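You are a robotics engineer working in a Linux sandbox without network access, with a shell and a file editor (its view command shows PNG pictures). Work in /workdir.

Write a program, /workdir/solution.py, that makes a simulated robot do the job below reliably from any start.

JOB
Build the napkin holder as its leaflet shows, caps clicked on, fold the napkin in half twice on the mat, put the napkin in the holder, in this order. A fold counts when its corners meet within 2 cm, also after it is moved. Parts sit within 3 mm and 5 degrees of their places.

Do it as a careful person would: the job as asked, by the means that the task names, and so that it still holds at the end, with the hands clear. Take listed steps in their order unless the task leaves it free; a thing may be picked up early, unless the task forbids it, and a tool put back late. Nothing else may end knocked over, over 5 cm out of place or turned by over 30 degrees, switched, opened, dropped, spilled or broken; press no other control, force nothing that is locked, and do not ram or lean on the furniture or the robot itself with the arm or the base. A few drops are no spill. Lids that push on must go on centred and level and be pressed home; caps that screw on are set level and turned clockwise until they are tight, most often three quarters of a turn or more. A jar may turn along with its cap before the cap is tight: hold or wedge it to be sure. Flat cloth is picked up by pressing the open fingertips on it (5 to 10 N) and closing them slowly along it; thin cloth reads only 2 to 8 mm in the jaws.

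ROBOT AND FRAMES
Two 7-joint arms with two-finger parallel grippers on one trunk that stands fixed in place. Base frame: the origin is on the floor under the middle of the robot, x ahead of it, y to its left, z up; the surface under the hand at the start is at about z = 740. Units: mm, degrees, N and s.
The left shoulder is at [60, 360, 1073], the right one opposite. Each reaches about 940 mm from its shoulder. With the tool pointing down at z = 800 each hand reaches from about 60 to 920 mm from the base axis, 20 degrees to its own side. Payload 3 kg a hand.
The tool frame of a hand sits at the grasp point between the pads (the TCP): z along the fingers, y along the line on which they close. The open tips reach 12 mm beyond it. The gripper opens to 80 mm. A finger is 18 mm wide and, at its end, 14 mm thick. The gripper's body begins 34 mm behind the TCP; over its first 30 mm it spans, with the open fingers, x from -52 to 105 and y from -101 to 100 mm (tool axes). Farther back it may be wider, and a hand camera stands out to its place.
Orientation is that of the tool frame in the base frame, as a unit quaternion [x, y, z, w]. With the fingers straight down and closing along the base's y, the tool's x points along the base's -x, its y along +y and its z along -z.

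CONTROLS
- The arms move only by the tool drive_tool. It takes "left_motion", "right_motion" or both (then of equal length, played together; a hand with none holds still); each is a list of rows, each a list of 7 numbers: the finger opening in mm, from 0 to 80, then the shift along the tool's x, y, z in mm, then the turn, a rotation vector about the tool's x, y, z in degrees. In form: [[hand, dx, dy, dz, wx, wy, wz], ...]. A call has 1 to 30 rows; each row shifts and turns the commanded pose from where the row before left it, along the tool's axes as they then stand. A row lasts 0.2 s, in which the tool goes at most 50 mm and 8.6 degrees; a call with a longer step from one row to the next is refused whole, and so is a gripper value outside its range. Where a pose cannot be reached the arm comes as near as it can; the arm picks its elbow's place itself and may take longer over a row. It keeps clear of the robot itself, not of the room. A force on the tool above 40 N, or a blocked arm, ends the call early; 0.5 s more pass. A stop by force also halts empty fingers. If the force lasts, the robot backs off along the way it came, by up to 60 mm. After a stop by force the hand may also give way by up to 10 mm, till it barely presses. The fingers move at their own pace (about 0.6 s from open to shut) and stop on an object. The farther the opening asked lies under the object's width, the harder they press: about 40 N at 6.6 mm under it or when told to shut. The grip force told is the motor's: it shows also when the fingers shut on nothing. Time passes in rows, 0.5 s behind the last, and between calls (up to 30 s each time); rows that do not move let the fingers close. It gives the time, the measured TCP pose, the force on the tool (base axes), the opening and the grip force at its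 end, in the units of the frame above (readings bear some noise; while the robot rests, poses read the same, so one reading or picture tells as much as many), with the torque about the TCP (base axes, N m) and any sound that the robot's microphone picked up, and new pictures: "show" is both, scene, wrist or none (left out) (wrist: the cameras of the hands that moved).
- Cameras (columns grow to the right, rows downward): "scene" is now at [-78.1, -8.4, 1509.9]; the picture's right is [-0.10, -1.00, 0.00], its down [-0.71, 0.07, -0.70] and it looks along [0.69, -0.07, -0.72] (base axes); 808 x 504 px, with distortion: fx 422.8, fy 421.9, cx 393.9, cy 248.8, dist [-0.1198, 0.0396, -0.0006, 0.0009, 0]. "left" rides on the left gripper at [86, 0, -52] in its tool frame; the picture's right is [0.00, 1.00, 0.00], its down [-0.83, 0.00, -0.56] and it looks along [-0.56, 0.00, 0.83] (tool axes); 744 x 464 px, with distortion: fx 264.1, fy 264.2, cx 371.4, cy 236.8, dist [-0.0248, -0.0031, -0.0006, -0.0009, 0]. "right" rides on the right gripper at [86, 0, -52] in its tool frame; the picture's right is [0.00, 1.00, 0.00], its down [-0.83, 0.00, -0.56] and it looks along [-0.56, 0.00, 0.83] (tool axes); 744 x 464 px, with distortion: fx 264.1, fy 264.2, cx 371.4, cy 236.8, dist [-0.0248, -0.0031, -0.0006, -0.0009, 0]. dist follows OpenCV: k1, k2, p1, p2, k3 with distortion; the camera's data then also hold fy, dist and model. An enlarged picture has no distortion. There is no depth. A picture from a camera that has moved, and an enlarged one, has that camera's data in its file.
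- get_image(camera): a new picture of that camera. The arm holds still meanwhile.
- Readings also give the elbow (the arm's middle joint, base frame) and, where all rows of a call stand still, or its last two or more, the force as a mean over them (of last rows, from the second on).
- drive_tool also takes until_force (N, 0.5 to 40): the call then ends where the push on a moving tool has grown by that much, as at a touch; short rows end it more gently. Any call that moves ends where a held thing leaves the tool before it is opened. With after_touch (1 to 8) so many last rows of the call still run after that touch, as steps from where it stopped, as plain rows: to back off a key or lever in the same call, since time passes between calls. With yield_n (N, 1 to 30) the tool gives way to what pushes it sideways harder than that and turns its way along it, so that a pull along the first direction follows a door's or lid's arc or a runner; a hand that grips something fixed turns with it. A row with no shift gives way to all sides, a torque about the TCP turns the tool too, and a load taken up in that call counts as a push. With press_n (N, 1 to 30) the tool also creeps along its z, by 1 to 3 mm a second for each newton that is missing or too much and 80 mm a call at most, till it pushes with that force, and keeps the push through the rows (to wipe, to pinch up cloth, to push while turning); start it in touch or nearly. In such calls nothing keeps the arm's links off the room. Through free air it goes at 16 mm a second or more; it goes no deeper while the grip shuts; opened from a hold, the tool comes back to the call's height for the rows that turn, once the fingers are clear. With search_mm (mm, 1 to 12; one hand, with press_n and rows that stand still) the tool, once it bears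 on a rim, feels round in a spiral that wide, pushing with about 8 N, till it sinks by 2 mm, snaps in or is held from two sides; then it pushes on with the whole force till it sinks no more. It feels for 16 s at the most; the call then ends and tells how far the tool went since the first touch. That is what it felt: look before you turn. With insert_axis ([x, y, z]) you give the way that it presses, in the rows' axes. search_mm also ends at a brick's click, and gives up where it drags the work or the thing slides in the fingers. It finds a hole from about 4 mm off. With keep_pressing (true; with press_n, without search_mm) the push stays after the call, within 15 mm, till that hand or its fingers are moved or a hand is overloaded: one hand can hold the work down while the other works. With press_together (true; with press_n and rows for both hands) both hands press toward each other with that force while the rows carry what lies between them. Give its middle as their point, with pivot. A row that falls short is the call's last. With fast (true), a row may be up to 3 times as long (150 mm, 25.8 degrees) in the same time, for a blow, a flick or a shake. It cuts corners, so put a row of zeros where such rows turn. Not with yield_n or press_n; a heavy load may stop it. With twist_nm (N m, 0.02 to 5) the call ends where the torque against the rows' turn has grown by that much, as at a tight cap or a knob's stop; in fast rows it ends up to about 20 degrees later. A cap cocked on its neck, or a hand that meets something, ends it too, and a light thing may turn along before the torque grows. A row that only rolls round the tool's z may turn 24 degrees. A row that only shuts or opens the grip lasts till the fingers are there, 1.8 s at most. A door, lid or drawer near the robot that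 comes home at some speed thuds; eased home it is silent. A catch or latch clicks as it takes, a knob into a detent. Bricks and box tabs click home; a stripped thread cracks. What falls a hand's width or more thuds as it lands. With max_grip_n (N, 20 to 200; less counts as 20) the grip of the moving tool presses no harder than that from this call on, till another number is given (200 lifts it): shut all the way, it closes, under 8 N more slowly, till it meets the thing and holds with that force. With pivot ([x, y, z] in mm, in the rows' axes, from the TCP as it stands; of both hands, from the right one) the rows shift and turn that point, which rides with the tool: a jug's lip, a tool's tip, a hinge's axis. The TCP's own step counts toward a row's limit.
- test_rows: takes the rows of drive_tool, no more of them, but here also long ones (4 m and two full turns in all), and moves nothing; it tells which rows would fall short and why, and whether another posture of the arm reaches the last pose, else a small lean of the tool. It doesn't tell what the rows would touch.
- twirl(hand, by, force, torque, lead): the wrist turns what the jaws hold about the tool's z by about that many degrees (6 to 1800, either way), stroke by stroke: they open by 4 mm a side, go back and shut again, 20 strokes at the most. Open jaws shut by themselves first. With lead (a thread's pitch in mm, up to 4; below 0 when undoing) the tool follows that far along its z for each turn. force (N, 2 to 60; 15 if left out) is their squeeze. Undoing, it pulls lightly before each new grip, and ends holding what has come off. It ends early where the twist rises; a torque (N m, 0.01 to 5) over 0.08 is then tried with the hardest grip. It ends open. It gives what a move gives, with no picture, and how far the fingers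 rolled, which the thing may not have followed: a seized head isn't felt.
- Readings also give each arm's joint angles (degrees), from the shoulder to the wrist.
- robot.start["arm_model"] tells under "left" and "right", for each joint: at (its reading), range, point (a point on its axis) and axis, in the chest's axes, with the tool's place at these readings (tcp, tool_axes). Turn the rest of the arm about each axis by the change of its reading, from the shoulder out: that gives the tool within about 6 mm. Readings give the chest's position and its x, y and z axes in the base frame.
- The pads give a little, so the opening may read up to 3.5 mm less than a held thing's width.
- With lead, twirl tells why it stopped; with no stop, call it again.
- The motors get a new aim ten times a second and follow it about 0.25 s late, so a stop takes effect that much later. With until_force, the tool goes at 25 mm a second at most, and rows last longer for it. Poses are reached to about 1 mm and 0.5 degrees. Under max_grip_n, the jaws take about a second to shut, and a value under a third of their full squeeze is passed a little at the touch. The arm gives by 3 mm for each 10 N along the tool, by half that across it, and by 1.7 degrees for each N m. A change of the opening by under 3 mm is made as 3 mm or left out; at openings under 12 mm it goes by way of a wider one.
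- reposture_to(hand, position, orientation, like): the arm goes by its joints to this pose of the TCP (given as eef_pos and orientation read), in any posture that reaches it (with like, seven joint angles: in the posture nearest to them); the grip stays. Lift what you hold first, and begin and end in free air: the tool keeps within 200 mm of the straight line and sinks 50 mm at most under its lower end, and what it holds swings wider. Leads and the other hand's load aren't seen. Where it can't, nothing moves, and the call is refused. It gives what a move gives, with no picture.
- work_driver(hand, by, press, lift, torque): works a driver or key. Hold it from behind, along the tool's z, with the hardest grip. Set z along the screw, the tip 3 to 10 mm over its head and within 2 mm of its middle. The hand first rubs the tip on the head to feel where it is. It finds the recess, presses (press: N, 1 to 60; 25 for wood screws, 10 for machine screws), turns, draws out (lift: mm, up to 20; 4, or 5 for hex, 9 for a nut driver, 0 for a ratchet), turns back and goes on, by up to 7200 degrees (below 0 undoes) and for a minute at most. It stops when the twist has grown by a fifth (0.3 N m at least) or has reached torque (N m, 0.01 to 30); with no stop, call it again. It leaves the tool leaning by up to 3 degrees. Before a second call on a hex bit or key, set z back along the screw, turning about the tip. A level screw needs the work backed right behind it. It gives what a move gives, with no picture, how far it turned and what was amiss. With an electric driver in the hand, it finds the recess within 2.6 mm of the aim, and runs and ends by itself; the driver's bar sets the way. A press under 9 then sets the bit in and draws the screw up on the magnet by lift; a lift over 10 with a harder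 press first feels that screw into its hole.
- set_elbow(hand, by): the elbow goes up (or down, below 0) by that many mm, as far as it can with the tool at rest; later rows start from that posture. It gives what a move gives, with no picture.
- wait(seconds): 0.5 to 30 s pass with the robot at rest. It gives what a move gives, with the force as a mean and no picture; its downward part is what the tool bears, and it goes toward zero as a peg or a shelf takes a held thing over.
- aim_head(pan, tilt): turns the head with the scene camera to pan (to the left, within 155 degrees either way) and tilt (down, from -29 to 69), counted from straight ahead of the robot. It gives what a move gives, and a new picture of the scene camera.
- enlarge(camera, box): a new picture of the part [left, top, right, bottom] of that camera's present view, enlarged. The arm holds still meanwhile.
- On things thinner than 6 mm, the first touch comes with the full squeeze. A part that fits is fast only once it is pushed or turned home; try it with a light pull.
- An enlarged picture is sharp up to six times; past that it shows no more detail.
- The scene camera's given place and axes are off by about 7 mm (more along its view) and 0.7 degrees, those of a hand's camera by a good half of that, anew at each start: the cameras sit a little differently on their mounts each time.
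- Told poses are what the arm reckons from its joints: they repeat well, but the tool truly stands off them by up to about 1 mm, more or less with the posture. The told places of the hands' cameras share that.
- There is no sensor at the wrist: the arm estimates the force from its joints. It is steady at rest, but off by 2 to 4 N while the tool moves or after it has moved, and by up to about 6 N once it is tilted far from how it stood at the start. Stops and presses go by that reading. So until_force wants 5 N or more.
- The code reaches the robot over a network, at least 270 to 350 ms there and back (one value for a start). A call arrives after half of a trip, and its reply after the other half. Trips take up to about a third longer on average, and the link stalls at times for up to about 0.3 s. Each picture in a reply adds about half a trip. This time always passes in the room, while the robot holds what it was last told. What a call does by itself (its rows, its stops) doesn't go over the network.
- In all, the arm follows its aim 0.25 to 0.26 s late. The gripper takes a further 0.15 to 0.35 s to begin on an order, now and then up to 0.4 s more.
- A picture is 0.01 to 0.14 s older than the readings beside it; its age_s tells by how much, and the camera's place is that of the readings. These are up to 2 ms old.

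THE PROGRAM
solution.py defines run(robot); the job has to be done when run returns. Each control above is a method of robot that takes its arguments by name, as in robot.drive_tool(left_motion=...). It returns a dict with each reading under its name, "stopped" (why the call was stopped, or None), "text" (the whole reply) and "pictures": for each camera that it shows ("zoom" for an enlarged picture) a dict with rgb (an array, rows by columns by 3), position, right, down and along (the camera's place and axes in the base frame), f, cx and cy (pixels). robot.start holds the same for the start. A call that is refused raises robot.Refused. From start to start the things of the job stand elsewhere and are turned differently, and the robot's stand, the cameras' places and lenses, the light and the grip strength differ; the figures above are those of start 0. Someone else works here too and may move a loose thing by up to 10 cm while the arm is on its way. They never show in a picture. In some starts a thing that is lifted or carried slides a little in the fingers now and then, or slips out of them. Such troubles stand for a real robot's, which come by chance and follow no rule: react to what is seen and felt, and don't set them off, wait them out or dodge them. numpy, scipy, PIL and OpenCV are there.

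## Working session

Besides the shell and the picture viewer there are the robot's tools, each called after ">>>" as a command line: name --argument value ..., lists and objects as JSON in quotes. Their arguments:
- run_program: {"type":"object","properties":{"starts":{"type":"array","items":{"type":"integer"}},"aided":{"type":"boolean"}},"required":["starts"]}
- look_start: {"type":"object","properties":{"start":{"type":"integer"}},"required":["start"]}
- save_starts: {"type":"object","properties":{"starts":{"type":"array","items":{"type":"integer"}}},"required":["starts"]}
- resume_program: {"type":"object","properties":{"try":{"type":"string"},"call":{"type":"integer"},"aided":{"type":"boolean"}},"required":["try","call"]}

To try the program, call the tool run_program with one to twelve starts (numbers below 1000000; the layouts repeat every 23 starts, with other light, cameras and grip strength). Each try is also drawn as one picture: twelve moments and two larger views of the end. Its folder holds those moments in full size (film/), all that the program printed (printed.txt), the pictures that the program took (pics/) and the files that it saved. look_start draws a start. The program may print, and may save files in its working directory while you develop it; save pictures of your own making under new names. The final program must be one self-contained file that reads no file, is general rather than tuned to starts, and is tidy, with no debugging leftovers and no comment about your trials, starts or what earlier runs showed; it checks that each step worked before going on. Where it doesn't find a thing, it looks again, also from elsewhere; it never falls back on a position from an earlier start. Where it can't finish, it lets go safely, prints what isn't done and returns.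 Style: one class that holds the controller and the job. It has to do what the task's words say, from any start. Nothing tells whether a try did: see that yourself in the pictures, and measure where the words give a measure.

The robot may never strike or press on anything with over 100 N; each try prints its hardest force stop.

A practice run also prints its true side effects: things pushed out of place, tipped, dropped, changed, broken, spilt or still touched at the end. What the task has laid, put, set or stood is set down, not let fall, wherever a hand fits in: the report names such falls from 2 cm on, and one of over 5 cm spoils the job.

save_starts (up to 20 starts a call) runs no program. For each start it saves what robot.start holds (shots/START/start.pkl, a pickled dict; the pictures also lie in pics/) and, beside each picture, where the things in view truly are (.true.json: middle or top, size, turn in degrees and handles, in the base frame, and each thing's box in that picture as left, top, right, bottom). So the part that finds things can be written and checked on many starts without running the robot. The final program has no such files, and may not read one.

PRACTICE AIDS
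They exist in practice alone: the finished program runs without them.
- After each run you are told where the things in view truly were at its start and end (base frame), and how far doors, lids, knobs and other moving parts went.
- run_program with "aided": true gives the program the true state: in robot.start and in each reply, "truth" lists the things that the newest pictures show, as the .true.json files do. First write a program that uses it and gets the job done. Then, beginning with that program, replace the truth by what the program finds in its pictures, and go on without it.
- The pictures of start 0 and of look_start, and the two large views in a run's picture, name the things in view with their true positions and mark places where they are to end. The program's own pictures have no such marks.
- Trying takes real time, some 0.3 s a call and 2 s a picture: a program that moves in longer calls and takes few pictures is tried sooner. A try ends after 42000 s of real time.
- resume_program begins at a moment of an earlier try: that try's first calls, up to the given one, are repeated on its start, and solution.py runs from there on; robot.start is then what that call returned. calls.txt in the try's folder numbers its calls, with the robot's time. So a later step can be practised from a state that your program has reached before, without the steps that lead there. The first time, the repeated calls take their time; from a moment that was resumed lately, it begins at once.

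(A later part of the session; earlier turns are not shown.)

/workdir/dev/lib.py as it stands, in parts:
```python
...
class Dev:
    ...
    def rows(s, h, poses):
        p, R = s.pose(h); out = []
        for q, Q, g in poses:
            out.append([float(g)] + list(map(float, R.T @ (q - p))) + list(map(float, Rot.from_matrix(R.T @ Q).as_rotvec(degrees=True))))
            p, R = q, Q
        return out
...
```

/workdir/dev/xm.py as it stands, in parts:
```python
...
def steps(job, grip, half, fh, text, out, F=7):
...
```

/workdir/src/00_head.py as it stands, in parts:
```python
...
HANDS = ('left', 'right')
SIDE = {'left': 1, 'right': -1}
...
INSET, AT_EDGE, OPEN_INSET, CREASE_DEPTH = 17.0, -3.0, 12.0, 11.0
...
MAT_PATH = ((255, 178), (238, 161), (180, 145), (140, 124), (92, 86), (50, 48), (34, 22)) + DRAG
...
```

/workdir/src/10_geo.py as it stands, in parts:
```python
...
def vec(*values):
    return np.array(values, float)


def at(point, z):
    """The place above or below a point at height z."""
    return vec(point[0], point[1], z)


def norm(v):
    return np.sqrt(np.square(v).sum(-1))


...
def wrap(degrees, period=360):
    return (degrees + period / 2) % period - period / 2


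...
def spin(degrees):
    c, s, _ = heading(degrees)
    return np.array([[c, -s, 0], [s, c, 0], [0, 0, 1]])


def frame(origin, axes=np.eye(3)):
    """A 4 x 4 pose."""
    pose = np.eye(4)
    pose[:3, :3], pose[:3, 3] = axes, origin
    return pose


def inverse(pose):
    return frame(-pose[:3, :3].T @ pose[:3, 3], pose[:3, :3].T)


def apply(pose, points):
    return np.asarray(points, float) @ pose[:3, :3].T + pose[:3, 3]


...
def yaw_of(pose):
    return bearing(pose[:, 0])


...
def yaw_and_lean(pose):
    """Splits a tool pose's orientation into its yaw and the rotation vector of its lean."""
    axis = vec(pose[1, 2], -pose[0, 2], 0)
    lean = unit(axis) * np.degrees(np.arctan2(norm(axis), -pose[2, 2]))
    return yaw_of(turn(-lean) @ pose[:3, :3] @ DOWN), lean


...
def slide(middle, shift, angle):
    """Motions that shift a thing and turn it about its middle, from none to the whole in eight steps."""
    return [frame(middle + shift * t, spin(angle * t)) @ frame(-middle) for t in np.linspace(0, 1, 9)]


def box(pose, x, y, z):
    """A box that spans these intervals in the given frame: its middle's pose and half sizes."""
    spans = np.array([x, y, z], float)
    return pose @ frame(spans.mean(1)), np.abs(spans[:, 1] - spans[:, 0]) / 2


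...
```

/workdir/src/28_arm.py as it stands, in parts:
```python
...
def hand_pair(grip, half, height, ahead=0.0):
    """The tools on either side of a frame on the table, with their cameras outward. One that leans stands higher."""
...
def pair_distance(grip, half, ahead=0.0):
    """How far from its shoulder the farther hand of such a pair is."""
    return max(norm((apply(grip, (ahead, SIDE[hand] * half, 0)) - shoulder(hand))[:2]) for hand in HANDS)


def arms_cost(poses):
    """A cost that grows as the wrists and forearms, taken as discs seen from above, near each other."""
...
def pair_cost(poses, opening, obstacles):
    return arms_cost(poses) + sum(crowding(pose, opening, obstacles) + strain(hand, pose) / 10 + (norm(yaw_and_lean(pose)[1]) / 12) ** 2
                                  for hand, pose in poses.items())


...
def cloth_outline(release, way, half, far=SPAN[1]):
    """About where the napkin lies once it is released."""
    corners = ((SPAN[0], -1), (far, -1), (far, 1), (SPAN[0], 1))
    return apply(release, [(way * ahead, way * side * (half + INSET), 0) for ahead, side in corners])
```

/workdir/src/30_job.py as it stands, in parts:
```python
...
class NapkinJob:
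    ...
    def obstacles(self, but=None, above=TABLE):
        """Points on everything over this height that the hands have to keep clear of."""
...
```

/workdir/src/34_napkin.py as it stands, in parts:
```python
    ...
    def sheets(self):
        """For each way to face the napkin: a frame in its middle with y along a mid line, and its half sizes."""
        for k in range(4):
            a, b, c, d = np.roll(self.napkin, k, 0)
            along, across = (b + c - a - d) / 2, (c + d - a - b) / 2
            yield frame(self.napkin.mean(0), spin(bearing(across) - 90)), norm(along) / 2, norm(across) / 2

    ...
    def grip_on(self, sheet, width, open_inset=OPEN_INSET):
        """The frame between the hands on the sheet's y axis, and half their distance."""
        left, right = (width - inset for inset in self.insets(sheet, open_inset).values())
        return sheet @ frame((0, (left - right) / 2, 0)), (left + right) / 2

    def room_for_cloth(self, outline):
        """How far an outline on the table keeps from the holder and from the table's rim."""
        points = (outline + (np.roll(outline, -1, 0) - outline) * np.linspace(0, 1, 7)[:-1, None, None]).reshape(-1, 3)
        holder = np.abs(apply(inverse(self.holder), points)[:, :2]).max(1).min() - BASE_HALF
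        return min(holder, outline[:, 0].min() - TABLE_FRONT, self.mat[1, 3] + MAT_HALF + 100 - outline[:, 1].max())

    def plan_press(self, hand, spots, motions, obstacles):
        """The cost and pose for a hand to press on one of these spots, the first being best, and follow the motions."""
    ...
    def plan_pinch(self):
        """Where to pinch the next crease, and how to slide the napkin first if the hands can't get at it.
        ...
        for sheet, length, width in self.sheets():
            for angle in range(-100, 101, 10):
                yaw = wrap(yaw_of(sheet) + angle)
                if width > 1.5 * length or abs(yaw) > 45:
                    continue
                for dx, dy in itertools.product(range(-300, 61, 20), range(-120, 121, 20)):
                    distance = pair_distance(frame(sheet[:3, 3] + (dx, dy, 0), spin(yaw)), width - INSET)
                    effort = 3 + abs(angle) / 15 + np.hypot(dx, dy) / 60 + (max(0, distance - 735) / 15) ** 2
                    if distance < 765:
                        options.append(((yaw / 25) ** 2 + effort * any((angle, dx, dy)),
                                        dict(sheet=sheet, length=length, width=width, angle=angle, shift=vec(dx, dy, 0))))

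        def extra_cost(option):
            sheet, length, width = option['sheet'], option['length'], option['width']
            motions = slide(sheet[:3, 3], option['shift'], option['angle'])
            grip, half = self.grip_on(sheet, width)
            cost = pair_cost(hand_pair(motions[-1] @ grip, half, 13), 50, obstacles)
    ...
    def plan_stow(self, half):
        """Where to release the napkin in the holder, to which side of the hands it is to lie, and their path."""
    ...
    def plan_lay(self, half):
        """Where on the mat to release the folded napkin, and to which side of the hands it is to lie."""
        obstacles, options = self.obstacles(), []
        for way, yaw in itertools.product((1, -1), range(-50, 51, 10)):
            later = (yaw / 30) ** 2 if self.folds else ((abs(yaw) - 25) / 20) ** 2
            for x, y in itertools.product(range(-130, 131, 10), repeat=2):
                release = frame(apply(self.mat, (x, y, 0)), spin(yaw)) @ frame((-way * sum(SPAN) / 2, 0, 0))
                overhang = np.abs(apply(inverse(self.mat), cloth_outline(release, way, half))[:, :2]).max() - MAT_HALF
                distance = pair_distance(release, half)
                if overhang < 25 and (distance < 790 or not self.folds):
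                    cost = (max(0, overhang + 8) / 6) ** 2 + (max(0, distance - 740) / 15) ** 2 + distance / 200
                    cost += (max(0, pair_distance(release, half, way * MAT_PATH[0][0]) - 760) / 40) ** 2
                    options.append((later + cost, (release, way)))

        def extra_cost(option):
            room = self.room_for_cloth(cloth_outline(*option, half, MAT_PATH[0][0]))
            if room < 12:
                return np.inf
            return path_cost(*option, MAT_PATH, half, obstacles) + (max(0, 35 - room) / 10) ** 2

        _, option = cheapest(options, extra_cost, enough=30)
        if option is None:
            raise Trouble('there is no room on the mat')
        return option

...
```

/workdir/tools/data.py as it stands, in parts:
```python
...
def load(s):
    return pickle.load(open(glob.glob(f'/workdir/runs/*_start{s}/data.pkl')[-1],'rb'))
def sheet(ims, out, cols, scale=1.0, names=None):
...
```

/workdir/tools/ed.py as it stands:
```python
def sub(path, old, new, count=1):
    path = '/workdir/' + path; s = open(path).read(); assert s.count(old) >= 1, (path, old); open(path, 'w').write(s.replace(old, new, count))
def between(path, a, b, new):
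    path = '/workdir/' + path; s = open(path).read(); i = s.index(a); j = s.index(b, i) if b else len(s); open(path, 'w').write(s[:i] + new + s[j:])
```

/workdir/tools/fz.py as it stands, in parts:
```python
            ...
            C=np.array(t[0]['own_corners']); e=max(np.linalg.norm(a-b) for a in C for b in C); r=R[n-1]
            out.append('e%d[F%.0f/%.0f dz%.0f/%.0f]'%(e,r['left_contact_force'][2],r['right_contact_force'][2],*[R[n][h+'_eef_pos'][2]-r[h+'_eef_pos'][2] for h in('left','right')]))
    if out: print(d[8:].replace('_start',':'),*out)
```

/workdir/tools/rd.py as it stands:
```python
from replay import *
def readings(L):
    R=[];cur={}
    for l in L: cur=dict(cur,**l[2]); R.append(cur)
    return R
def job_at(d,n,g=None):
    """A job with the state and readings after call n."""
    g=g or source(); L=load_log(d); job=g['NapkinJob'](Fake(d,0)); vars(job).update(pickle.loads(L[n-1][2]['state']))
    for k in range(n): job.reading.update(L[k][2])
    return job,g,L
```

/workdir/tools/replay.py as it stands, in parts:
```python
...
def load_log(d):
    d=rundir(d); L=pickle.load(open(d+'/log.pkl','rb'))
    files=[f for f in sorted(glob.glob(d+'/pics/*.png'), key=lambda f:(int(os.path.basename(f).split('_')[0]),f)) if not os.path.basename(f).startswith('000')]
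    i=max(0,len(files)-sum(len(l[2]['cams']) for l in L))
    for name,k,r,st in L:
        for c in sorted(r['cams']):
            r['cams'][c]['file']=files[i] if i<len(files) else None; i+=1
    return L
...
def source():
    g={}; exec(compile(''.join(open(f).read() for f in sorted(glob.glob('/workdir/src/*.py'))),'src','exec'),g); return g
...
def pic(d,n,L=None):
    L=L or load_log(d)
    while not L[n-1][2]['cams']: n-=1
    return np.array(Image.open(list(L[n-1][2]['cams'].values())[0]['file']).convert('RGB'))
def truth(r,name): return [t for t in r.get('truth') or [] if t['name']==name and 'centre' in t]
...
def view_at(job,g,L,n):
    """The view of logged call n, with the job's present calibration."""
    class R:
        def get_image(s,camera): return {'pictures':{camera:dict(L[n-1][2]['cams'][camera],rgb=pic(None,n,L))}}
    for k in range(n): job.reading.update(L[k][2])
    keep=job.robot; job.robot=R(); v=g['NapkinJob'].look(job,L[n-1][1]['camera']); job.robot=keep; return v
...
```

```bash
cd /workdir/tools; cat > ro2.py <<'E'
from rd import *
import glob
g=source(); rows=[]; ims=[]; names=[]
for run in sys.argv[1:]:
  for d in sorted(glob.glob(f'../runs/{run}_start*')):
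    try: L=load_log(d)
    except Exception: continue
    R=readings(L)
    for a,l in enumerate(L):
        if l[0]=='get_image' and 'pinch_up' in l[3]:
            h=l[1]['camera']; job,_,_=job_at(d,a+1,g); v=view_at(job,g,L,a+1); under=g['frame'](g['at'](v['tool'][:3,3],740),g['spin'](g['yaw_of'](v['tool'])))
            b=max(m for m in range(a) if L[m][0]=='get_image'); t0=truth(L[b][2],'napkin')[0]; t=truth(l[2],'napkin')[0]
            C=g['apply'](g['inverse'](under),t0['own_corners']); area=g['room_under_arch'](v)
            rows.append('%s %s area%d top%d z%.1f w%.1f lean%.0f edge %s  along %s'%(d[-3:],h[0],area,t['top_z']-740,v['tool'][2,3]-740,v['opening'],g['norm'](g['yaw_and_lean'](v['tool'])[1]),np.round([(C[0,0]+C[1,0])/2,(C[2,0]+C[3,0])/2],1),C[:,1].round()))
            if h=='right' or len(ims)<3: ims.append(cv2.resize(v['rgb'][265:365,292:452],None,fx=2.3,fy=2.3,interpolation=cv2.INTER_CUBIC)); names.append(d[-3:]+h[0])
print('\n'.join(rows)); sheet(ims,'/workdir/v/a.png',3,1,names)
E
python ro2.py 191 192
```

```text
121 l area50 top19 z14.3 w25.1 lean0 edge [-4.2 -8.6]  along [-167.  168.  167. -162.]
122 l area80 top19 z14.3 w25.4 lean0 edge [-2.  -6.5]  along [-167.  171.  169. -161.]
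123 l area52 top19 z14.0 w25.1 lean0 edge [-5.2 -8.7]  along [-169.  169.  168. -163.]
124 l area74 top18 z13.8 w24.8 lean0 edge [-3.9 -8.4]  along [-168.  169.  168. -162.]
125 l area102 top18 z13.9 w26.2 lean1 edge [-2.7 -6.9]  along [-168.  169.  170. -162.]
126 l area0 top19 z13.9 w24.9 lean0 edge [-4.7 -7.7]  along [-170.  168.  167. -164.]
126 l area47 top19 z13.7 w25.2 lean0 edge [-5.2 -7.9]  along [-169.  167.  165. -164.]
127 l area62 top19 z13.7 w25.8 lean0 edge [-2.5 -6.9]  along [-168.  168.  168. -163.]
128 l area64 top19 z13.9 w25.4 lean0 edge [-1.5 -6.8]  along [-168.  169.  169. -162.]
129 l area63 top19 z14.1 w24.6 lean1 edge [ -5.2 -10. ]  along [-169.  168.  168. -163.]
130 r area18 top21 z14.1 w25.5 lean0 edge [-3.5 -2.4]  along [ 170. -169. -168.  163.]
131 l area46 top19 z13.7 w24.8 lean1 edge [-3.7 -8.2]  along [-167.  169.  168. -161.]
132 l area60 top19 z13.9 w24.5 lean1 edge [-3.5 -8. ]  along [-168.  168.  167. -163.]
104 l area2 top20 z14.2 w24.9 lean0 edge [-2.  -5.4]  along [-169.  168.  167. -163.]
104 l area0 top19 z13.7 w25.2 lean0 edge [-0.1 -3.7]  along [-167.  167.  166. -162.]
104 l area57 top19 z13.8 w25.2 lean0 edge [ 0.8 -3.1]  along [-165.  167.  165. -161.]
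115 r area30 top19 z12.6 w24.8 lean0 edge [-3.7 -1.9]  along [ 166. -166. -165.  159.]
117 l area67 top20 z13.8 w25.7 lean0 edge [ -6.7 -10.3]  along [-169.  168.  168. -163.]
123 l area61 top19 z14.0 w25.1 lean0 edge [-4.7 -9.3]  along [-167.  170.  168. -161.]
133 l area66 top21 z13.9 w24.6 lean0 edge [-3.8 -6.3]  along [-168.  170.  168. -163.]
134 l area77 top18 z14.1 w26.0 lean0 edge [-3.  -6.4]  along [-169.  168.  168. -164.]
137 r area31 top22 z13.8 w25.4 lean1 edge [-5.2 -4. ]  along [ 169. -167. -169.  162.]
```

View /workdir/v/a.png

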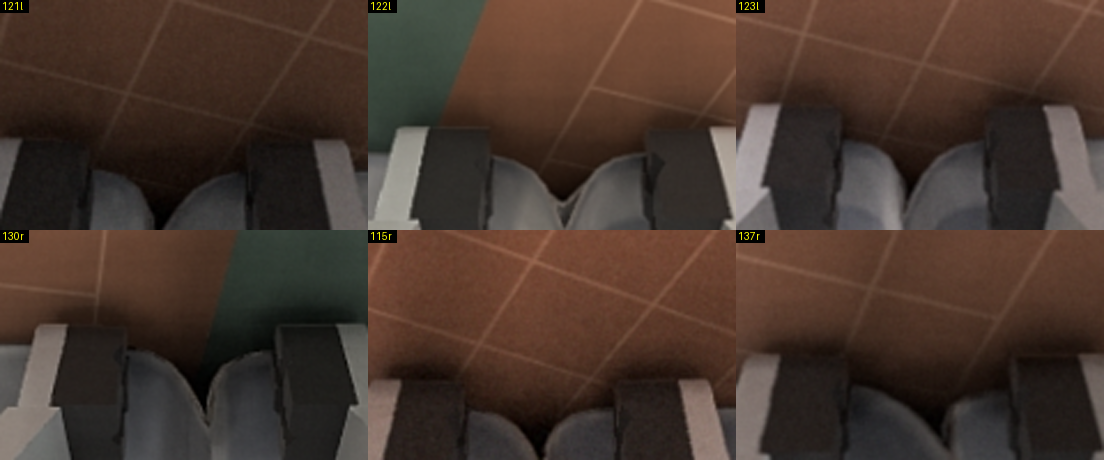

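```bash
cd /workdir/tools; cat > ro3.py <<'E'
from rd import *
import glob
g=source()
for run in sys.argv[1:]:
  for d in sorted(glob.glob(f'../runs/{run}_start*')):
    try: L=pickle.load(open(d+'/log.pkl','rb'))
    except Exception: continue
    R=readings(L); out=[]; last=None
    for a,l in enumerate(L):
        st=pickle.loads(l[2]['state']); t=truth(l[2],'napkin')
        if l[3][-2:]==['set_grip','hold_still'] and 'lay_cloth' in l[3] and st['folds']==0:
            k=max(m for m in range(a) if R[m]['left_eef_pos'][2]>900); out.append('way%+d'%np.sign(R[k]['left_eef_pos'][0]-R[a]['left_eef_pos'][0]))
        if st['folds']==1 and 'drag' in l[3] and l[3][-1]=='hold_still': out.append('drag')
        if st['folds']==1 and 'pinch_up' in l[3] and l[0]=='get_image': out.append(l[1]['camera']); break
        if st['folds']==1 and t and l[0]=='get_image' and 'see_napkin' in l[3]:
            C=np.array(t[0]['own_corners']); o=st['open_side']; s='%s top%s'%(np.round([(C[3]-C[0])@o,(C[2]-C[1])@o]).astype(int).tolist(),'23' if C[2:,2].sum()>C[:2,2].sum() else '01')
            if s!=last: out.append(s); last=s
    if out: print(d[-3:],*out)
E
python ro3.py 191 192
```

```text
121 way-1 [-4, -6] top01 drag [-3, -5] top01 left
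122 way-1 [-4, -5] top01 drag left
123 way-1 [-3, -3] top01 drag [-3, -4] top01 left
124 way-1 [-4, -6] top01 drag [-4, -5] top01 left
125 way-1 [-2, -5] top01 drag [-2, -6] top01 left
126 way-1 [-4, -2] top01 drag [-3, -3] top01 left
127 way-1 [-4, -5] top01 drag left
128 way-1 [-4, -5] top01 drag [-5, -5] top01 left
129 way-1 [-4, -4] top01 drag [-5, -4] top01 left
130 way+1 [1, 2] top23 drag [1, 1] top23 right
131 way-1 [-4, -6] top01 drag [-3, -6] top01 left
132 way-1 [-4, -5] top01 drag left
104 way-1 [-4, -3] top01 drag left
115 way+1 [2, 1] top23 drag [4, 0] top23 right
117 way-1 [-4, -3] top01 drag left
118 way+1 [1, 0] top23 drag
123 way-1 [-5, -5] top01 drag [-4, -5] top01 left
130 way+1 [0, 2] top23 drag [0, 1] top23
133 way-1 [-4, -3] top01 drag [-3, -2] top01 left
134 way-1 [-3, -4] top01 drag left
137 way+1 [1, 2] top23 drag right
```

```bash
cd /workdir/tools; cat pp.py; ls ../shots | wc -l; python - <<'E'
from rd import *
d='../runs/192_start118'; L=load_log(d); R=readings(L)
for n in range(236,len(L)+1):
    st=[x for x in L[n-1][3] if x not in('move','drive','look','hold_still','move_pair')]; t=truth(L[n-1][2],'napkin')
    if 'see_napkin' in st and t: print(n,st[-1],np.round(t[0]['own_corners'])[:,:2].astype(int).tolist(), pickle.loads(L[min(n,len(L)-1)][2]['state'])['napkin'][:,:2].round().astype(int).tolist())
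    if 'drag' in st and L[n-1][0]=='drive_tool' and R[n-1]['left_eef_pos'][2]<770: print(n,'drag',R[n-1]['left_eef_pos'],R[n-1]['right_eef_pos'])
E
```

```text
from rd import *
from scipy.spatial.transform import Rotation
g=source()
for d in sys.argv[1:]:
    d='/workdir/runs/'+d; L=load_log(d); R=readings(L); H=None
    for n,(name,k,r,st) in enumerate(L,1):
        H=(truth(r,'holder') or [H])[0]
        if name=='drive_tool' and 'slot_in' in st and 'line_up' not in st and 'travel' not in st:
            h='left' if 'left_motion' in k else 'right'; p=np.array(r[h+'_eef_pos']); Rm=Rotation.from_quat(r[h+'_orientation']).as_matrix()
            c=min(truth(r,'snowflake panel')+truth(r,'lettered panel'),key=lambda t:np.linalg.norm(np.array(t['centre'])-p))
            P=g['frame']((*H['centre'][:2],740),g['spin'](g['wrap'](H['yaw'],90))); e=g['apply'](g['inverse'](P),c['centre'])
            print(d[-7:],n,h[0],c['name'][:4],len(k[h+'_motion']),'p',p.round(),'yaw%4.0f'%g['yaw_and_lean'](g['frame'](p,Rm))[0],'F',np.round(r[h+'_contact_force']).astype(int),'H',H['centre'][:2],H['yaw'],'e',e.round(1),c['yaw'],'tilt',c['tilt'],c['foot_top_z'],'stop' if r['stopped'] else '')
26
241 views [[773, 495], [658, 176], [659, 178], [772, 489]] [[503, 236], [661, 176], [775, 493], [617, 548]]
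248 drag [685.9, 490.4, 756.9] [601.4, 257.6, 766.0]
249 drag [686.7, 491.4, 754.1] [601.6, 257.8, 763.6]
250 drag [634.4, 347.5, 754.3] [392.4, 307.7, 761.3]
256 views [[690, 278], [364, 200], [366, 200], [684, 276]] [[326, 362], [365, 199], [688, 275], [650, 439]]
258 views [[690, 278], [364, 200], [366, 200], [684, 276]] [[326, 362], [365, 200], [688, 275], [650, 439]]
260 views [[690, 278], [364, 200], [366, 200], [684, 276]] [[326, 362], [365, 200], [688, 275], [650, 439]]
```

```bash
cd /workdir/tools; ls ../shots | tr '\n' ' '; cat ts5.py | head -40; python - <<'E'
import json,glob
f=sorted(glob.glob('../shots/12/**/*scene*.true.json',recursive=True)); print(f); T=json.load(open(f[0])); T=T if isinstance(T,list) else T['things']
for t in T:
    if t['name'] in('mat','holder','napkin','napkin holder leaflet'): print({k:v for k,v in t.items() if k in('name','centre','yaw','own_corners','top','size')})
E
```

```text
0 1 10 11 12 13 14 15 16 17 18 19 2 20 21 22 23 24 25 3 4 5 6 7 8 9 from rd import *
import json,time
g=source(); globals().update({k:v for k,v in g.items() if not k.startswith('__')})
class R: start={}
for s in map(int,sys.argv[1:]):
    T=sum((json.load(open(x))['things'] for x in glob.glob('/workdir/shots/%d/pics/*.true.json'%s)),[])
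    H=[t for t in T if t['name']=='holder' and 'centre' in t][0]; C={tuple(t['centre']) for t in T if t['name']=='snow cap' and 'centre' in t}
    job=NapkinJob(R); job.holder=frame(at(H['centre'],740),spin(H['yaw'])); job.leaflet=frame((851,-200,740)); job.seated={0,1,2,3}; job.loose_caps=[frame(at(o,740)) for o in C]; out=[]; t=time.time()
    for _ in range(8):
        if len(job.capped)==4: break
        try: h,src,gr,k,seat=job.plan_cap()
        except Trouble: out.append('FAIL'); break
        cap=min(job.loose_caps,key=lambda c:norm(c[:3,3]-src[:3,3])); cr=crowding(src@gr,34,job.obstacles(but=cap,above=cap[2,3]))
        job.loose_caps=[c for c in job.loose_caps if c is not cap]; out.append('%s l%d z%d room%.0f%s'%(h[0],norm(yaw_and_lean(gr)[1]),gr[2,3],14-3*cr**.5,' RELAY' if seat is None else ''))
        if seat is None: job.loose_caps.append(frame(at(job.holder[:3,3],748)))
        else: job.capped.add(k)
    print(s,'%.0fs'%(time.time()-t),' | '.join(out))
['../shots/12/pics/000_scene.true.json']
{'name': 'holder', 'centre': [615.0, -285.0, 768.0], 'size': [246.0, 246.0, 56.0], 'yaw': 86.0}
{'name': 'napkin', 'centre': [750.0, 99.0, 741.0], 'own_corners': [[564.0, 245.0, 741.0], [601.0, -86.0, 741.0], [935.0, -42.0, 741.0], [899.0, 275.0, 741.0]]}
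{'name': 'mat', 'top': [710.0, 60.0, 740.0], 'size': [410.0, 410.0], 'yaw': 90.0}
{'name': 'holder', 'top': [615.0, -285.0, 748.0], 'size': [206.0, 206.0], 'yaw': -94.0}
```

```bash
cd /workdir/tools; cat ed.py; cat > np.py <<'E'
from rd import *
import json,time
g=source(); globals().update({k:v for k,v in g.items() if not k.startswith('__')})
class R: start={}
def job_of(s):
    T=sum((json.load(open(x))['things'] for x in glob.glob('/workdir/shots/%d/pics/*.true.json'%s)),[])
    H=[t for t in T if t['name']=='holder' and 'centre' in t][0]; M=[t for t in T if t['name']=='mat'][0]; N=[t for t in T if t['name']=='napkin'][0]
    job=NapkinJob(R); job.holder=frame(at(H['centre'],740),spin(H['yaw'])); job.leaflet=frame((851,-200,740)); job.seated={0,1,2,3}; job.capped={0,1,2,3}
    job.mat=frame(at(M['top'],740)); job.napkin=np.array(N['own_corners']); job.napkin[:,2]=740; return job
def leans(rel,way,path,half): return '/'.join('%d'%max(norm(yaw_and_lean(p)[1]) for p in hand_pair(rel,half,z,way*a).values()) for a,z in (path[0],path[-1]))
def sim(s):
    job=job_of(s); out=['%2d m%d h%d,%d'%(s,job.mat[1,3],*job.holder[:2,3])]; rng=np.random.default_rng(s)
    try:
        for f in (0,1):
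            for _ in range(6):
                sheet,width,ways=job.plan_pinch()
                if not ways: break
                m=ways['left'][-1]@inverse(ways['left'][0]); job.napkin=apply(m,job.napkin)+at(rng.normal(0,5,2),0); job.open_side=m[:3,:3]@job.open_side; out.append('d%d%s'%(yaw_of(m),'' if len(ways)>1 else '!'))
            grip,half=job.grip_on(sheet,width); rel,way=job.plan_lay(half); job.open_side=rel[:3,:3]@grip[:3,:3].T@job.open_side
            job.napkin=cloth_outline(rel,way,half); job.folds+=1; over=np.abs(apply(inverse(job.mat),job.napkin)[:,:2]).max()-205
            out.append('F%d[w%d y%d L%s o%d%s]'%(f+1,way,yaw_of(rel),leans(rel,way,MAT_PATH,half),over,' '+'rl'[int(job.open_side[1]>0)] if f else ''))
            if not f: job.open_side=way*rel[:3,0]
        rel,way,path=job.plan_stow(68); out.append('S[w%d y%d z%d L%s]'%(way,yaw_of(rel),path[-2][1],leans(rel,way,path,68)))
    except Trouble as t: out.append(str(t))
    return ' '.join(out)
if __name__=='__main__':
    import multiprocessing as mp
    with mp.Pool(4) as p: print('\n'.join(p.map(sim,list(map(int,sys.argv[1:])) or range(23))))
E
nproc; time python np.py
```

```text
def sub(path, old, new, count=1):
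    path = '/workdir/' + path; s = open(path).read(); assert s.count(old) >= 1, (path, old); open(path, 'w').write(s.replace(old, new, count))
def between(path, a, b, new):
    path = '/workdir/' + path; s = open(path).read(); i = s.index(a); j = s.index(b, i) if b else len(s); open(path, 'w').write(s[:i] + new + s[j:])
2
 0 m110 h559,-224 d0 F1[w1 y-10 L0/0 o-4] d-59 F2[w-1 y0 L0/0 o-11 r] S[w1 y0 z16 L15/0]
 1 m360 h623,6 d-10 F1[w1 y-20 L30/0 o0] d-49 F2[w1 y-20 L30/0 o-7 r] S[w1 y5 z16 L1/0]
 2 m160 h652,-169 F1[w-1 y-10 L0/0 o-14] d-59 F2[w-1 y0 L0/0 o-11 l] S[w1 y-3 z16 L29/0]
 3 m360 h586,24 d-10 F1[w1 y-20 L29/0 o0] d-50 F2[w1 y-20 L29/0 o2 r] S[w1 y-2 z16 L0/0]
 4 m260 h528,-69 d0 F1[w-1 y-29 L0/0 o-1] d-39 F2[w-1 y-10 L0/0 o-5 l] S[w1 y-7 z16 L0/0]
 5 m260 h647,-97 F1[w-1 y-10 L0/0 o-4] d-59 F2[w-1 y0 L0/0 o-8 l] S[w1 y6 z16 L12/0]
 6 m260 h620,-95 d-10 F1[w-1 y-10 L0/0 o-4] d-59 F2[w-1 y0 L0/0 o-11 l] S[w1 y11 z16 L1/0]
 7 m260 h559,-68 d-10 F1[w-1 y-29 L0/0 o-1] d-39 F2[w-1 y0 L0/0 o-1 l] S[w1 y3 z16 L0/0]
 8 m160 h596,-195 d0 F1[w-1 y-20 L0/0 o-10] d-49 F2[w-1 y-10 L0/0 o-7 l] S[w1 y0 z16 L19/0]
 9 m260 h611,-67 d0 F1[w-1 y-10 L0/0 o-4] d-59 F2[w-1 y0 L0/0 o-1 l] S[w1 y3 z16 L2/0]
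10 m260 h558,-74 d0 F1[w-1 y-29 L0/0 o-10] d-39 F2[w-1 y0 L0/0 o-1 l] S[w1 y3 z16 L0/0]
11 m260 h589,-80 d0 F1[w-1 y-20 L0/0 o-1] d-49 F2[w1 y-20 L18/0 o-7 l] S[w1 y16 z16 L0/0]
12 m60 h615,-285 d0 F1[w-1 y-10 L0/0 o-14] d-59 F2[w-1 y0 L0/0 o-11 l] S[w-1 y-4 z32 L0/24]
13 m260 h584,-102 d0 F1[w-1 y-29 L0/0 o-10] d-39 F2[w-1 y-20 L0/0 o-5 l] S[w1 y4 z16 L0/0]
14 m260 h559,-82 d-10 F1[w-1 y-29 L0/0 o-11] d-39 F2[w-1 y0 L0/0 o-8 l] S[w1 y1 z16 L0/0]
15 m360 h563,23 d-29 F1[w1 y-20 L30/0 o0] d-50 F2[w1 y-20 L30/0 o-7 r] S[w1 y2 z16 L0/0]
16 m260 h540,-82 d0 F1[w-1 y-29 L0/0 o-11] d-39 F2[w-1 y-20 L0/0 o2 l] S[w1 y-9 z16 L0/0]
17 m210 h563,-137 d0 F1[w-1 y-20 L0/0 o-10] d-49 F2[w-1 y-10 L0/0 o-7 l] S[w1 y-13 z16 L10/0]
18 m260 h610,-100 d0 F1[w-1 y-10 L0/0 o-4] d-59 F2[w-1 y-10 L0/0 o-5 l] S[w1 y2 z16 L6/0]
19 m260 h596,-92 d0 F1[w-1 y-10 L0/0 o-4] d-59 F2[w-1 y-10 L0/0 o-7 l] S[w1 y3 z16 L1/0]
20 m360 h583,-13 d-19 F1[w1 y-20 L25/0 o0] d-59 F2[w1 y-20 L27/0 o-5 r] S[w1 y1 z16 L0/0]
21 m260 h543,-66 d0 F1[w-1 y-29 L0/0 o-1] d-39 F2[w-1 y0 L0/0 o-1 l] S[w1 y1 z16 L0/0]
22 m360 h552,15 d-29 F1[w1 y-20 L28/0 o-1] d-59 F2[w1 y-20 L27/0 o-5 r] S[w1 y0 z16 L0/0]
real	0m56.265s
user	1m50.470s
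sys	0m0.302s
```

```bash
cd /workdir/tools; python - <<'E'
from ed import *
sub('src/34_napkin.py',"else ((abs(yaw) - 25) / 20) ** 2\n","else ((abs(yaw) - 25) / 20) ** 2 + 1000 * (way > 0)\n")
sub('src/34_napkin.py',"if distance < 765:","if distance < (765 if any((angle, dx, dy)) else 785):")
E
python np.py 0 1 3 15 20 22
```

```text
 0 m110 h559,-224 d0 F1[w-1 y-20 L0/0 o0] d-50 F2[w-1 y0 L0/0 o-11 l] S[w1 y0 z16 L15/0]
 1 m360 h623,6 d-10 F1[w-1 y0 L0/8 o-1] d0! d-59 F2[w1 y-20 L30/0 o-7 l] S[w1 y5 z16 L1/0]
 3 m360 h586,24 d-10 F1[w-1 y0 L0/11 o-1] d0! d-59 F2[w1 y-20 L29/0 o2 l] S[w1 y-2 z16 L0/0]
15 m360 h563,23 d-29 F1[w-1 y-10 L0/11 o5] d0! d-59 F2[w1 y-20 L30/0 o-7 l] S[w1 y2 z16 L0/0]
20 m360 h583,-13 d-19 F1[w-1 y0 L0/4 o8] d-59 F2[w1 y-20 L27/0 o-5 l] S[w1 y1 z16 L0/0]
22 m360 h552,15 d-29 F1[w-1 y0 L0/9 o-1] d0! d-70 F2[w1 y-20 L27/0 o-5 l] S[w1 y0 z16 L0/0]
```

```bash
cd /workdir/tools; python - <<'E'
from rd import *
d='../runs/192_start137'; L=load_log(d); R=readings(L)
ns=[n for n,l in enumerate(L,1) if l[0]=='get_image' and 'see_napkin' in l[3] and l[1]['camera']=='left']
for n in ns:
    t=truth(L[n-1][2],'napkin')[0]; C=np.array(t['own_corners']); print(n,[round(float(np.linalg.norm(C[i]-C[(i+1)%4]))) for i in range(4)],t['top_z'])
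for n,l in enumerate(L,1):
    if 'lay_cloth' in l[3] and n<250: print(n,'%.1f'%np.linalg.norm(np.subtract(R[n-1]['left_eef_pos'],R[n-1]['right_eef_pos'])),R[n-1]['left_contact_force'],end='; ')
ims=[cv2.resize(pic(d,n,L)[20:330,140:600],None,fx=1.2,fy=1.2,interpolation=cv2.INTER_CUBIC) for n in (ns[0],ns[-3],ns[-2],ns[-1])]
sheet(ims,'/workdir/v/a.png',2,1,[ns[0],ns[-3],ns[-2],ns[-1]])
E
```

```text
207 [333, 335, 316, 336] 752.0
223 [337, 336, 327, 333] 747.0
247 [337, 2, 332, 6] 751.0
261 [336, 2, 331, 7] 746.0
298 [4, 23, 10, 18] 763.0
236 298.2 [2.0, 2.0, -1.7]; 237 293.7 [1.3, 1.4, -0.8]; 238 293.8 [1.8, 1.8, -1.1]; 239 295.6 [3.1, 1.5, 0.3]; 240 295.7 [4.1, 0.4, 1.0]; 241 295.8 [3.9, 0.5, 1.2]; 
```

View /workdir/v/a.png

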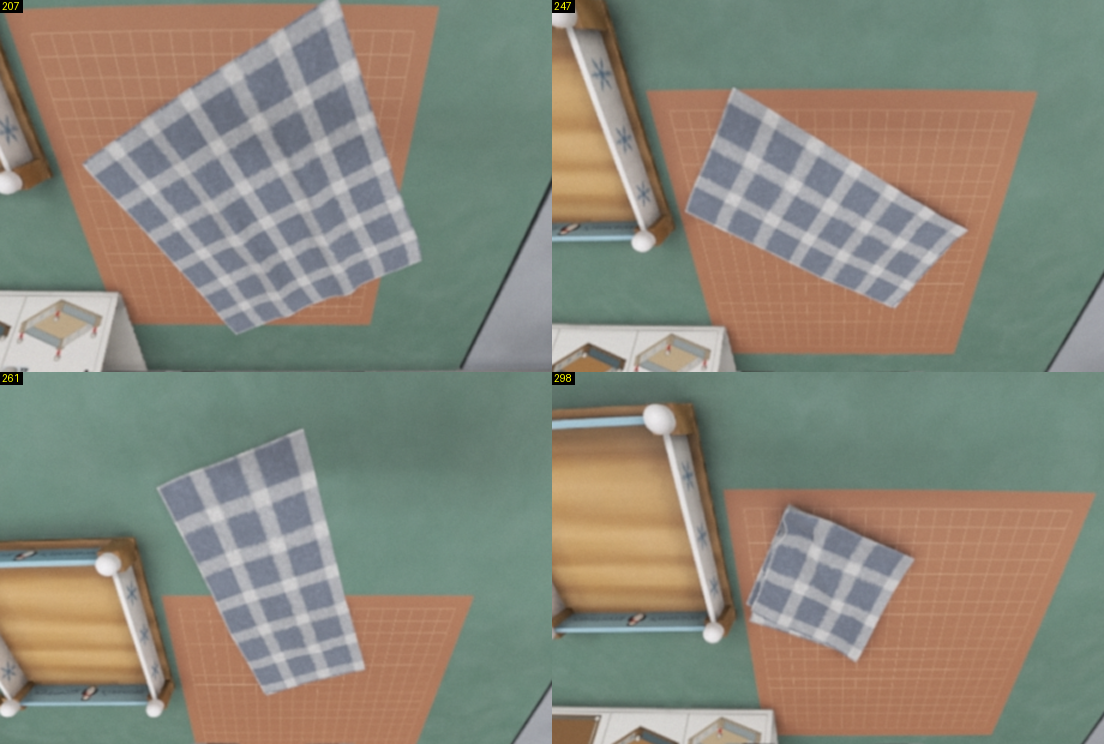

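```bash
cd /workdir/tools; python - <<'E'
from ed import *
between('src/10_geo.py','def slide(','\n\ndef box(','''def slide(middle, shift, angle):
    """Motions that shift a thing and turn it about its middle, from none to the whole in eight steps.
    Most of the shift to the side comes late."""
    return [frame(middle + shift * (t, t ** 3, t), spin(angle * t)) @ frame(-middle) for t in np.linspace(0, 1, 9)]
''')
E
python np.py 0 1 3 15 20 22 4 12
```

```text
 0 m110 h559,-224 d0 F1[w-1 y-20 L0/0 o0] d-50 F2[w-1 y0 L0/0 o-11 l] S[w1 y0 z16 L15/0]
 1 m360 h623,6 d-10 F1[w-1 y0 L0/8 o-1] d-59 F2[w1 y-20 L30/0 o-7 l] S[w1 y5 z16 L1/0]
 3 m360 h586,24 d-10 d0 F1[w-1 y0 L0/11 o-1] d0! d-70 F2[w1 y-20 L29/0 o2 l] S[w1 y-2 z16 L0/0]
15 m360 h563,23 d-29 F1[w-1 y-10 L0/11 o5] d-50 F2[w1 y-20 L30/0 o-7 l] S[w1 y2 z16 L0/0]
20 m360 h583,-13 d-19 F1[w-1 y0 L0/4 o8] d-70 F2[w1 y-20 L27/0 o-5 l] S[w1 y1 z16 L0/0]
22 m360 h552,15 d-29 F1[w-1 y0 L0/9 o-1] d0! d-59 F2[w1 y-20 L27/0 o-5 l] S[w1 y0 z16 L0/0]
 4 m260 h528,-69 d0 F1[w-1 y-29 L0/0 o-1] d-39 F2[w-1 y-10 L0/0 o-5 l] S[w1 y-7 z16 L0/0]
12 m60 h615,-285 d0 F1[w-1 y-10 L0/0 o-14] d-59 F2[w-1 y0 L0/0 o-11 l] S[w-1 y-4 z32 L0/24]
```

```bash
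cd /workdir/tools; cat > t20.py <<'E'
from np import *
import collections
s=int(sys.argv[1]); job=job_of(s); job.napkin=apply(frame((620,340,740),spin(-5)),[(-167,-167,0),(167,-167,0),(167,167,0),(-167,167,0)])
rel,way=job.plan_lay(150); job.napkin=cloth_outline(rel,way,150); job.folds=1; job.open_side=way*rel[:3,0]; print(job.napkin[:,:2].round(),job.holder[:2,3])
ob=job.obstacles(); why=collections.Counter(); room=min(job.room_for_cloth(job.napkin),12)-2
for sheet,length,width in job.sheets():
  for angle in range(-100,101,10):
    yaw=wrap(yaw_of(sheet)+angle)
    if width>1.5*length or abs(yaw)>45: continue
    for dx,dy in itertools.product(range(-300,61,20),range(-120,121,20)):
        if pair_distance(frame(sheet[:3,3]+(dx,dy,0),spin(yaw)),width-INSET)>765: continue
        M=slide(sheet[:3,3],vec(dx,dy,0),angle)
        if any(job.room_for_cloth(apply(m,job.napkin))<room for m in M): why['room']+=1; continue
        grip,half=job.grip_on(sheet,width)
        if pair_cost(hand_pair(M[-1]@grip,half,13),50,ob)==np.inf: why['pair']+=1; continue
        P={}
        for hand in HANDS:
            end=np.sign(sheet[1,0])*SIDE[hand]; P[hand]=job.plan_press(hand,apply(sheet,[(end*(length-i),0,0) for i in (30,55)]),M,ob)[1]
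        k='press '+''.join(h[0] for h in HANDS if P[h] is None) if any(p is None for p in P.values()) else 'arms' if max(arms_cost({h:m@P[h] for h in HANDS}) for m in M)==np.inf else 'ok'
        why[k]+=1
        if why[k]<4: print(k,angle,dx,dy,round(yaw))
print(why)
E
python t20.py 22
```

```text
[[776. 478.]
 [619. 535.]
 [504. 222.]
 [661. 165.]] [552.  15.]
press r -90 -140 -40 -20
press r -90 -120 -40 -20
press r -90 -100 -60 -20
arms -90 -80 -80 -20
arms -80 -160 -40 -10
arms -80 -160 -20 -10
ok -60 -160 -100 10
ok -60 -160 -80 10
ok -60 -140 -100 10
Counter({'room': 924, 'arms': 43, 'pair': 31, 'press r': 27, 'ok': 14})
```

```bash
cd /workdir/tools; python - <<'E'
from ed import *
sub('src/34_napkin.py',"((abs(yaw) - 25) / 20) ** 2 + 1000 * (way > 0)","((abs(yaw) - 25) / 9) ** 2 + 100 * (way > 0)")
E
python np.py 0 1 3 15 20 22 2 12
```

```text
 0 m110 h559,-224 d0 F1[w-1 y-20 L0/0 o0] d-50 F2[w-1 y0 L0/0 o-11 l] S[w1 y0 z16 L15/0]
 1 m360 h623,6 d-10 F1[w-1 y0 L0/8 o-1] d-59 F2[w1 y-20 L30/0 o-7 l] S[w1 y5 z16 L1/0]
 3 m360 h586,24 d-10 d0 F1[w-1 y-10 L0/12 o5] d-59 F2[w1 y-20 L29/0 o2 l] S[w1 y-2 z16 L0/0]
15 m360 h563,23 d-29 F1[w-1 y-10 L0/11 o5] d-50 F2[w1 y-20 L30/0 o-7 l] S[w1 y2 z16 L0/0]
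20 m360 h583,-13 d-19 F1[w-1 y-20 L0/4 o9] d-50 F2[w1 y-20 L27/0 o-5 l] S[w1 y1 z16 L0/0]
22 m360 h552,15 d-29 F1[w-1 y-20 L0/9 o-1] d-50 F2[w1 y-20 L27/0 o-5 l] S[w1 y0 z16 L0/0]
 2 m160 h652,-169 F1[w-1 y-20 L0/0 o-3] d-59 F2[w-1 y0 L0/0 o-11 l] S[w1 y-3 z16 L29/0]
12 m60 h615,-285 d0 F1[w-1 y-20 L0/0 o0] d-39 F2[w-1 y0 L0/0 o-11 l] S[w-1 y-4 z32 L0/24]
```

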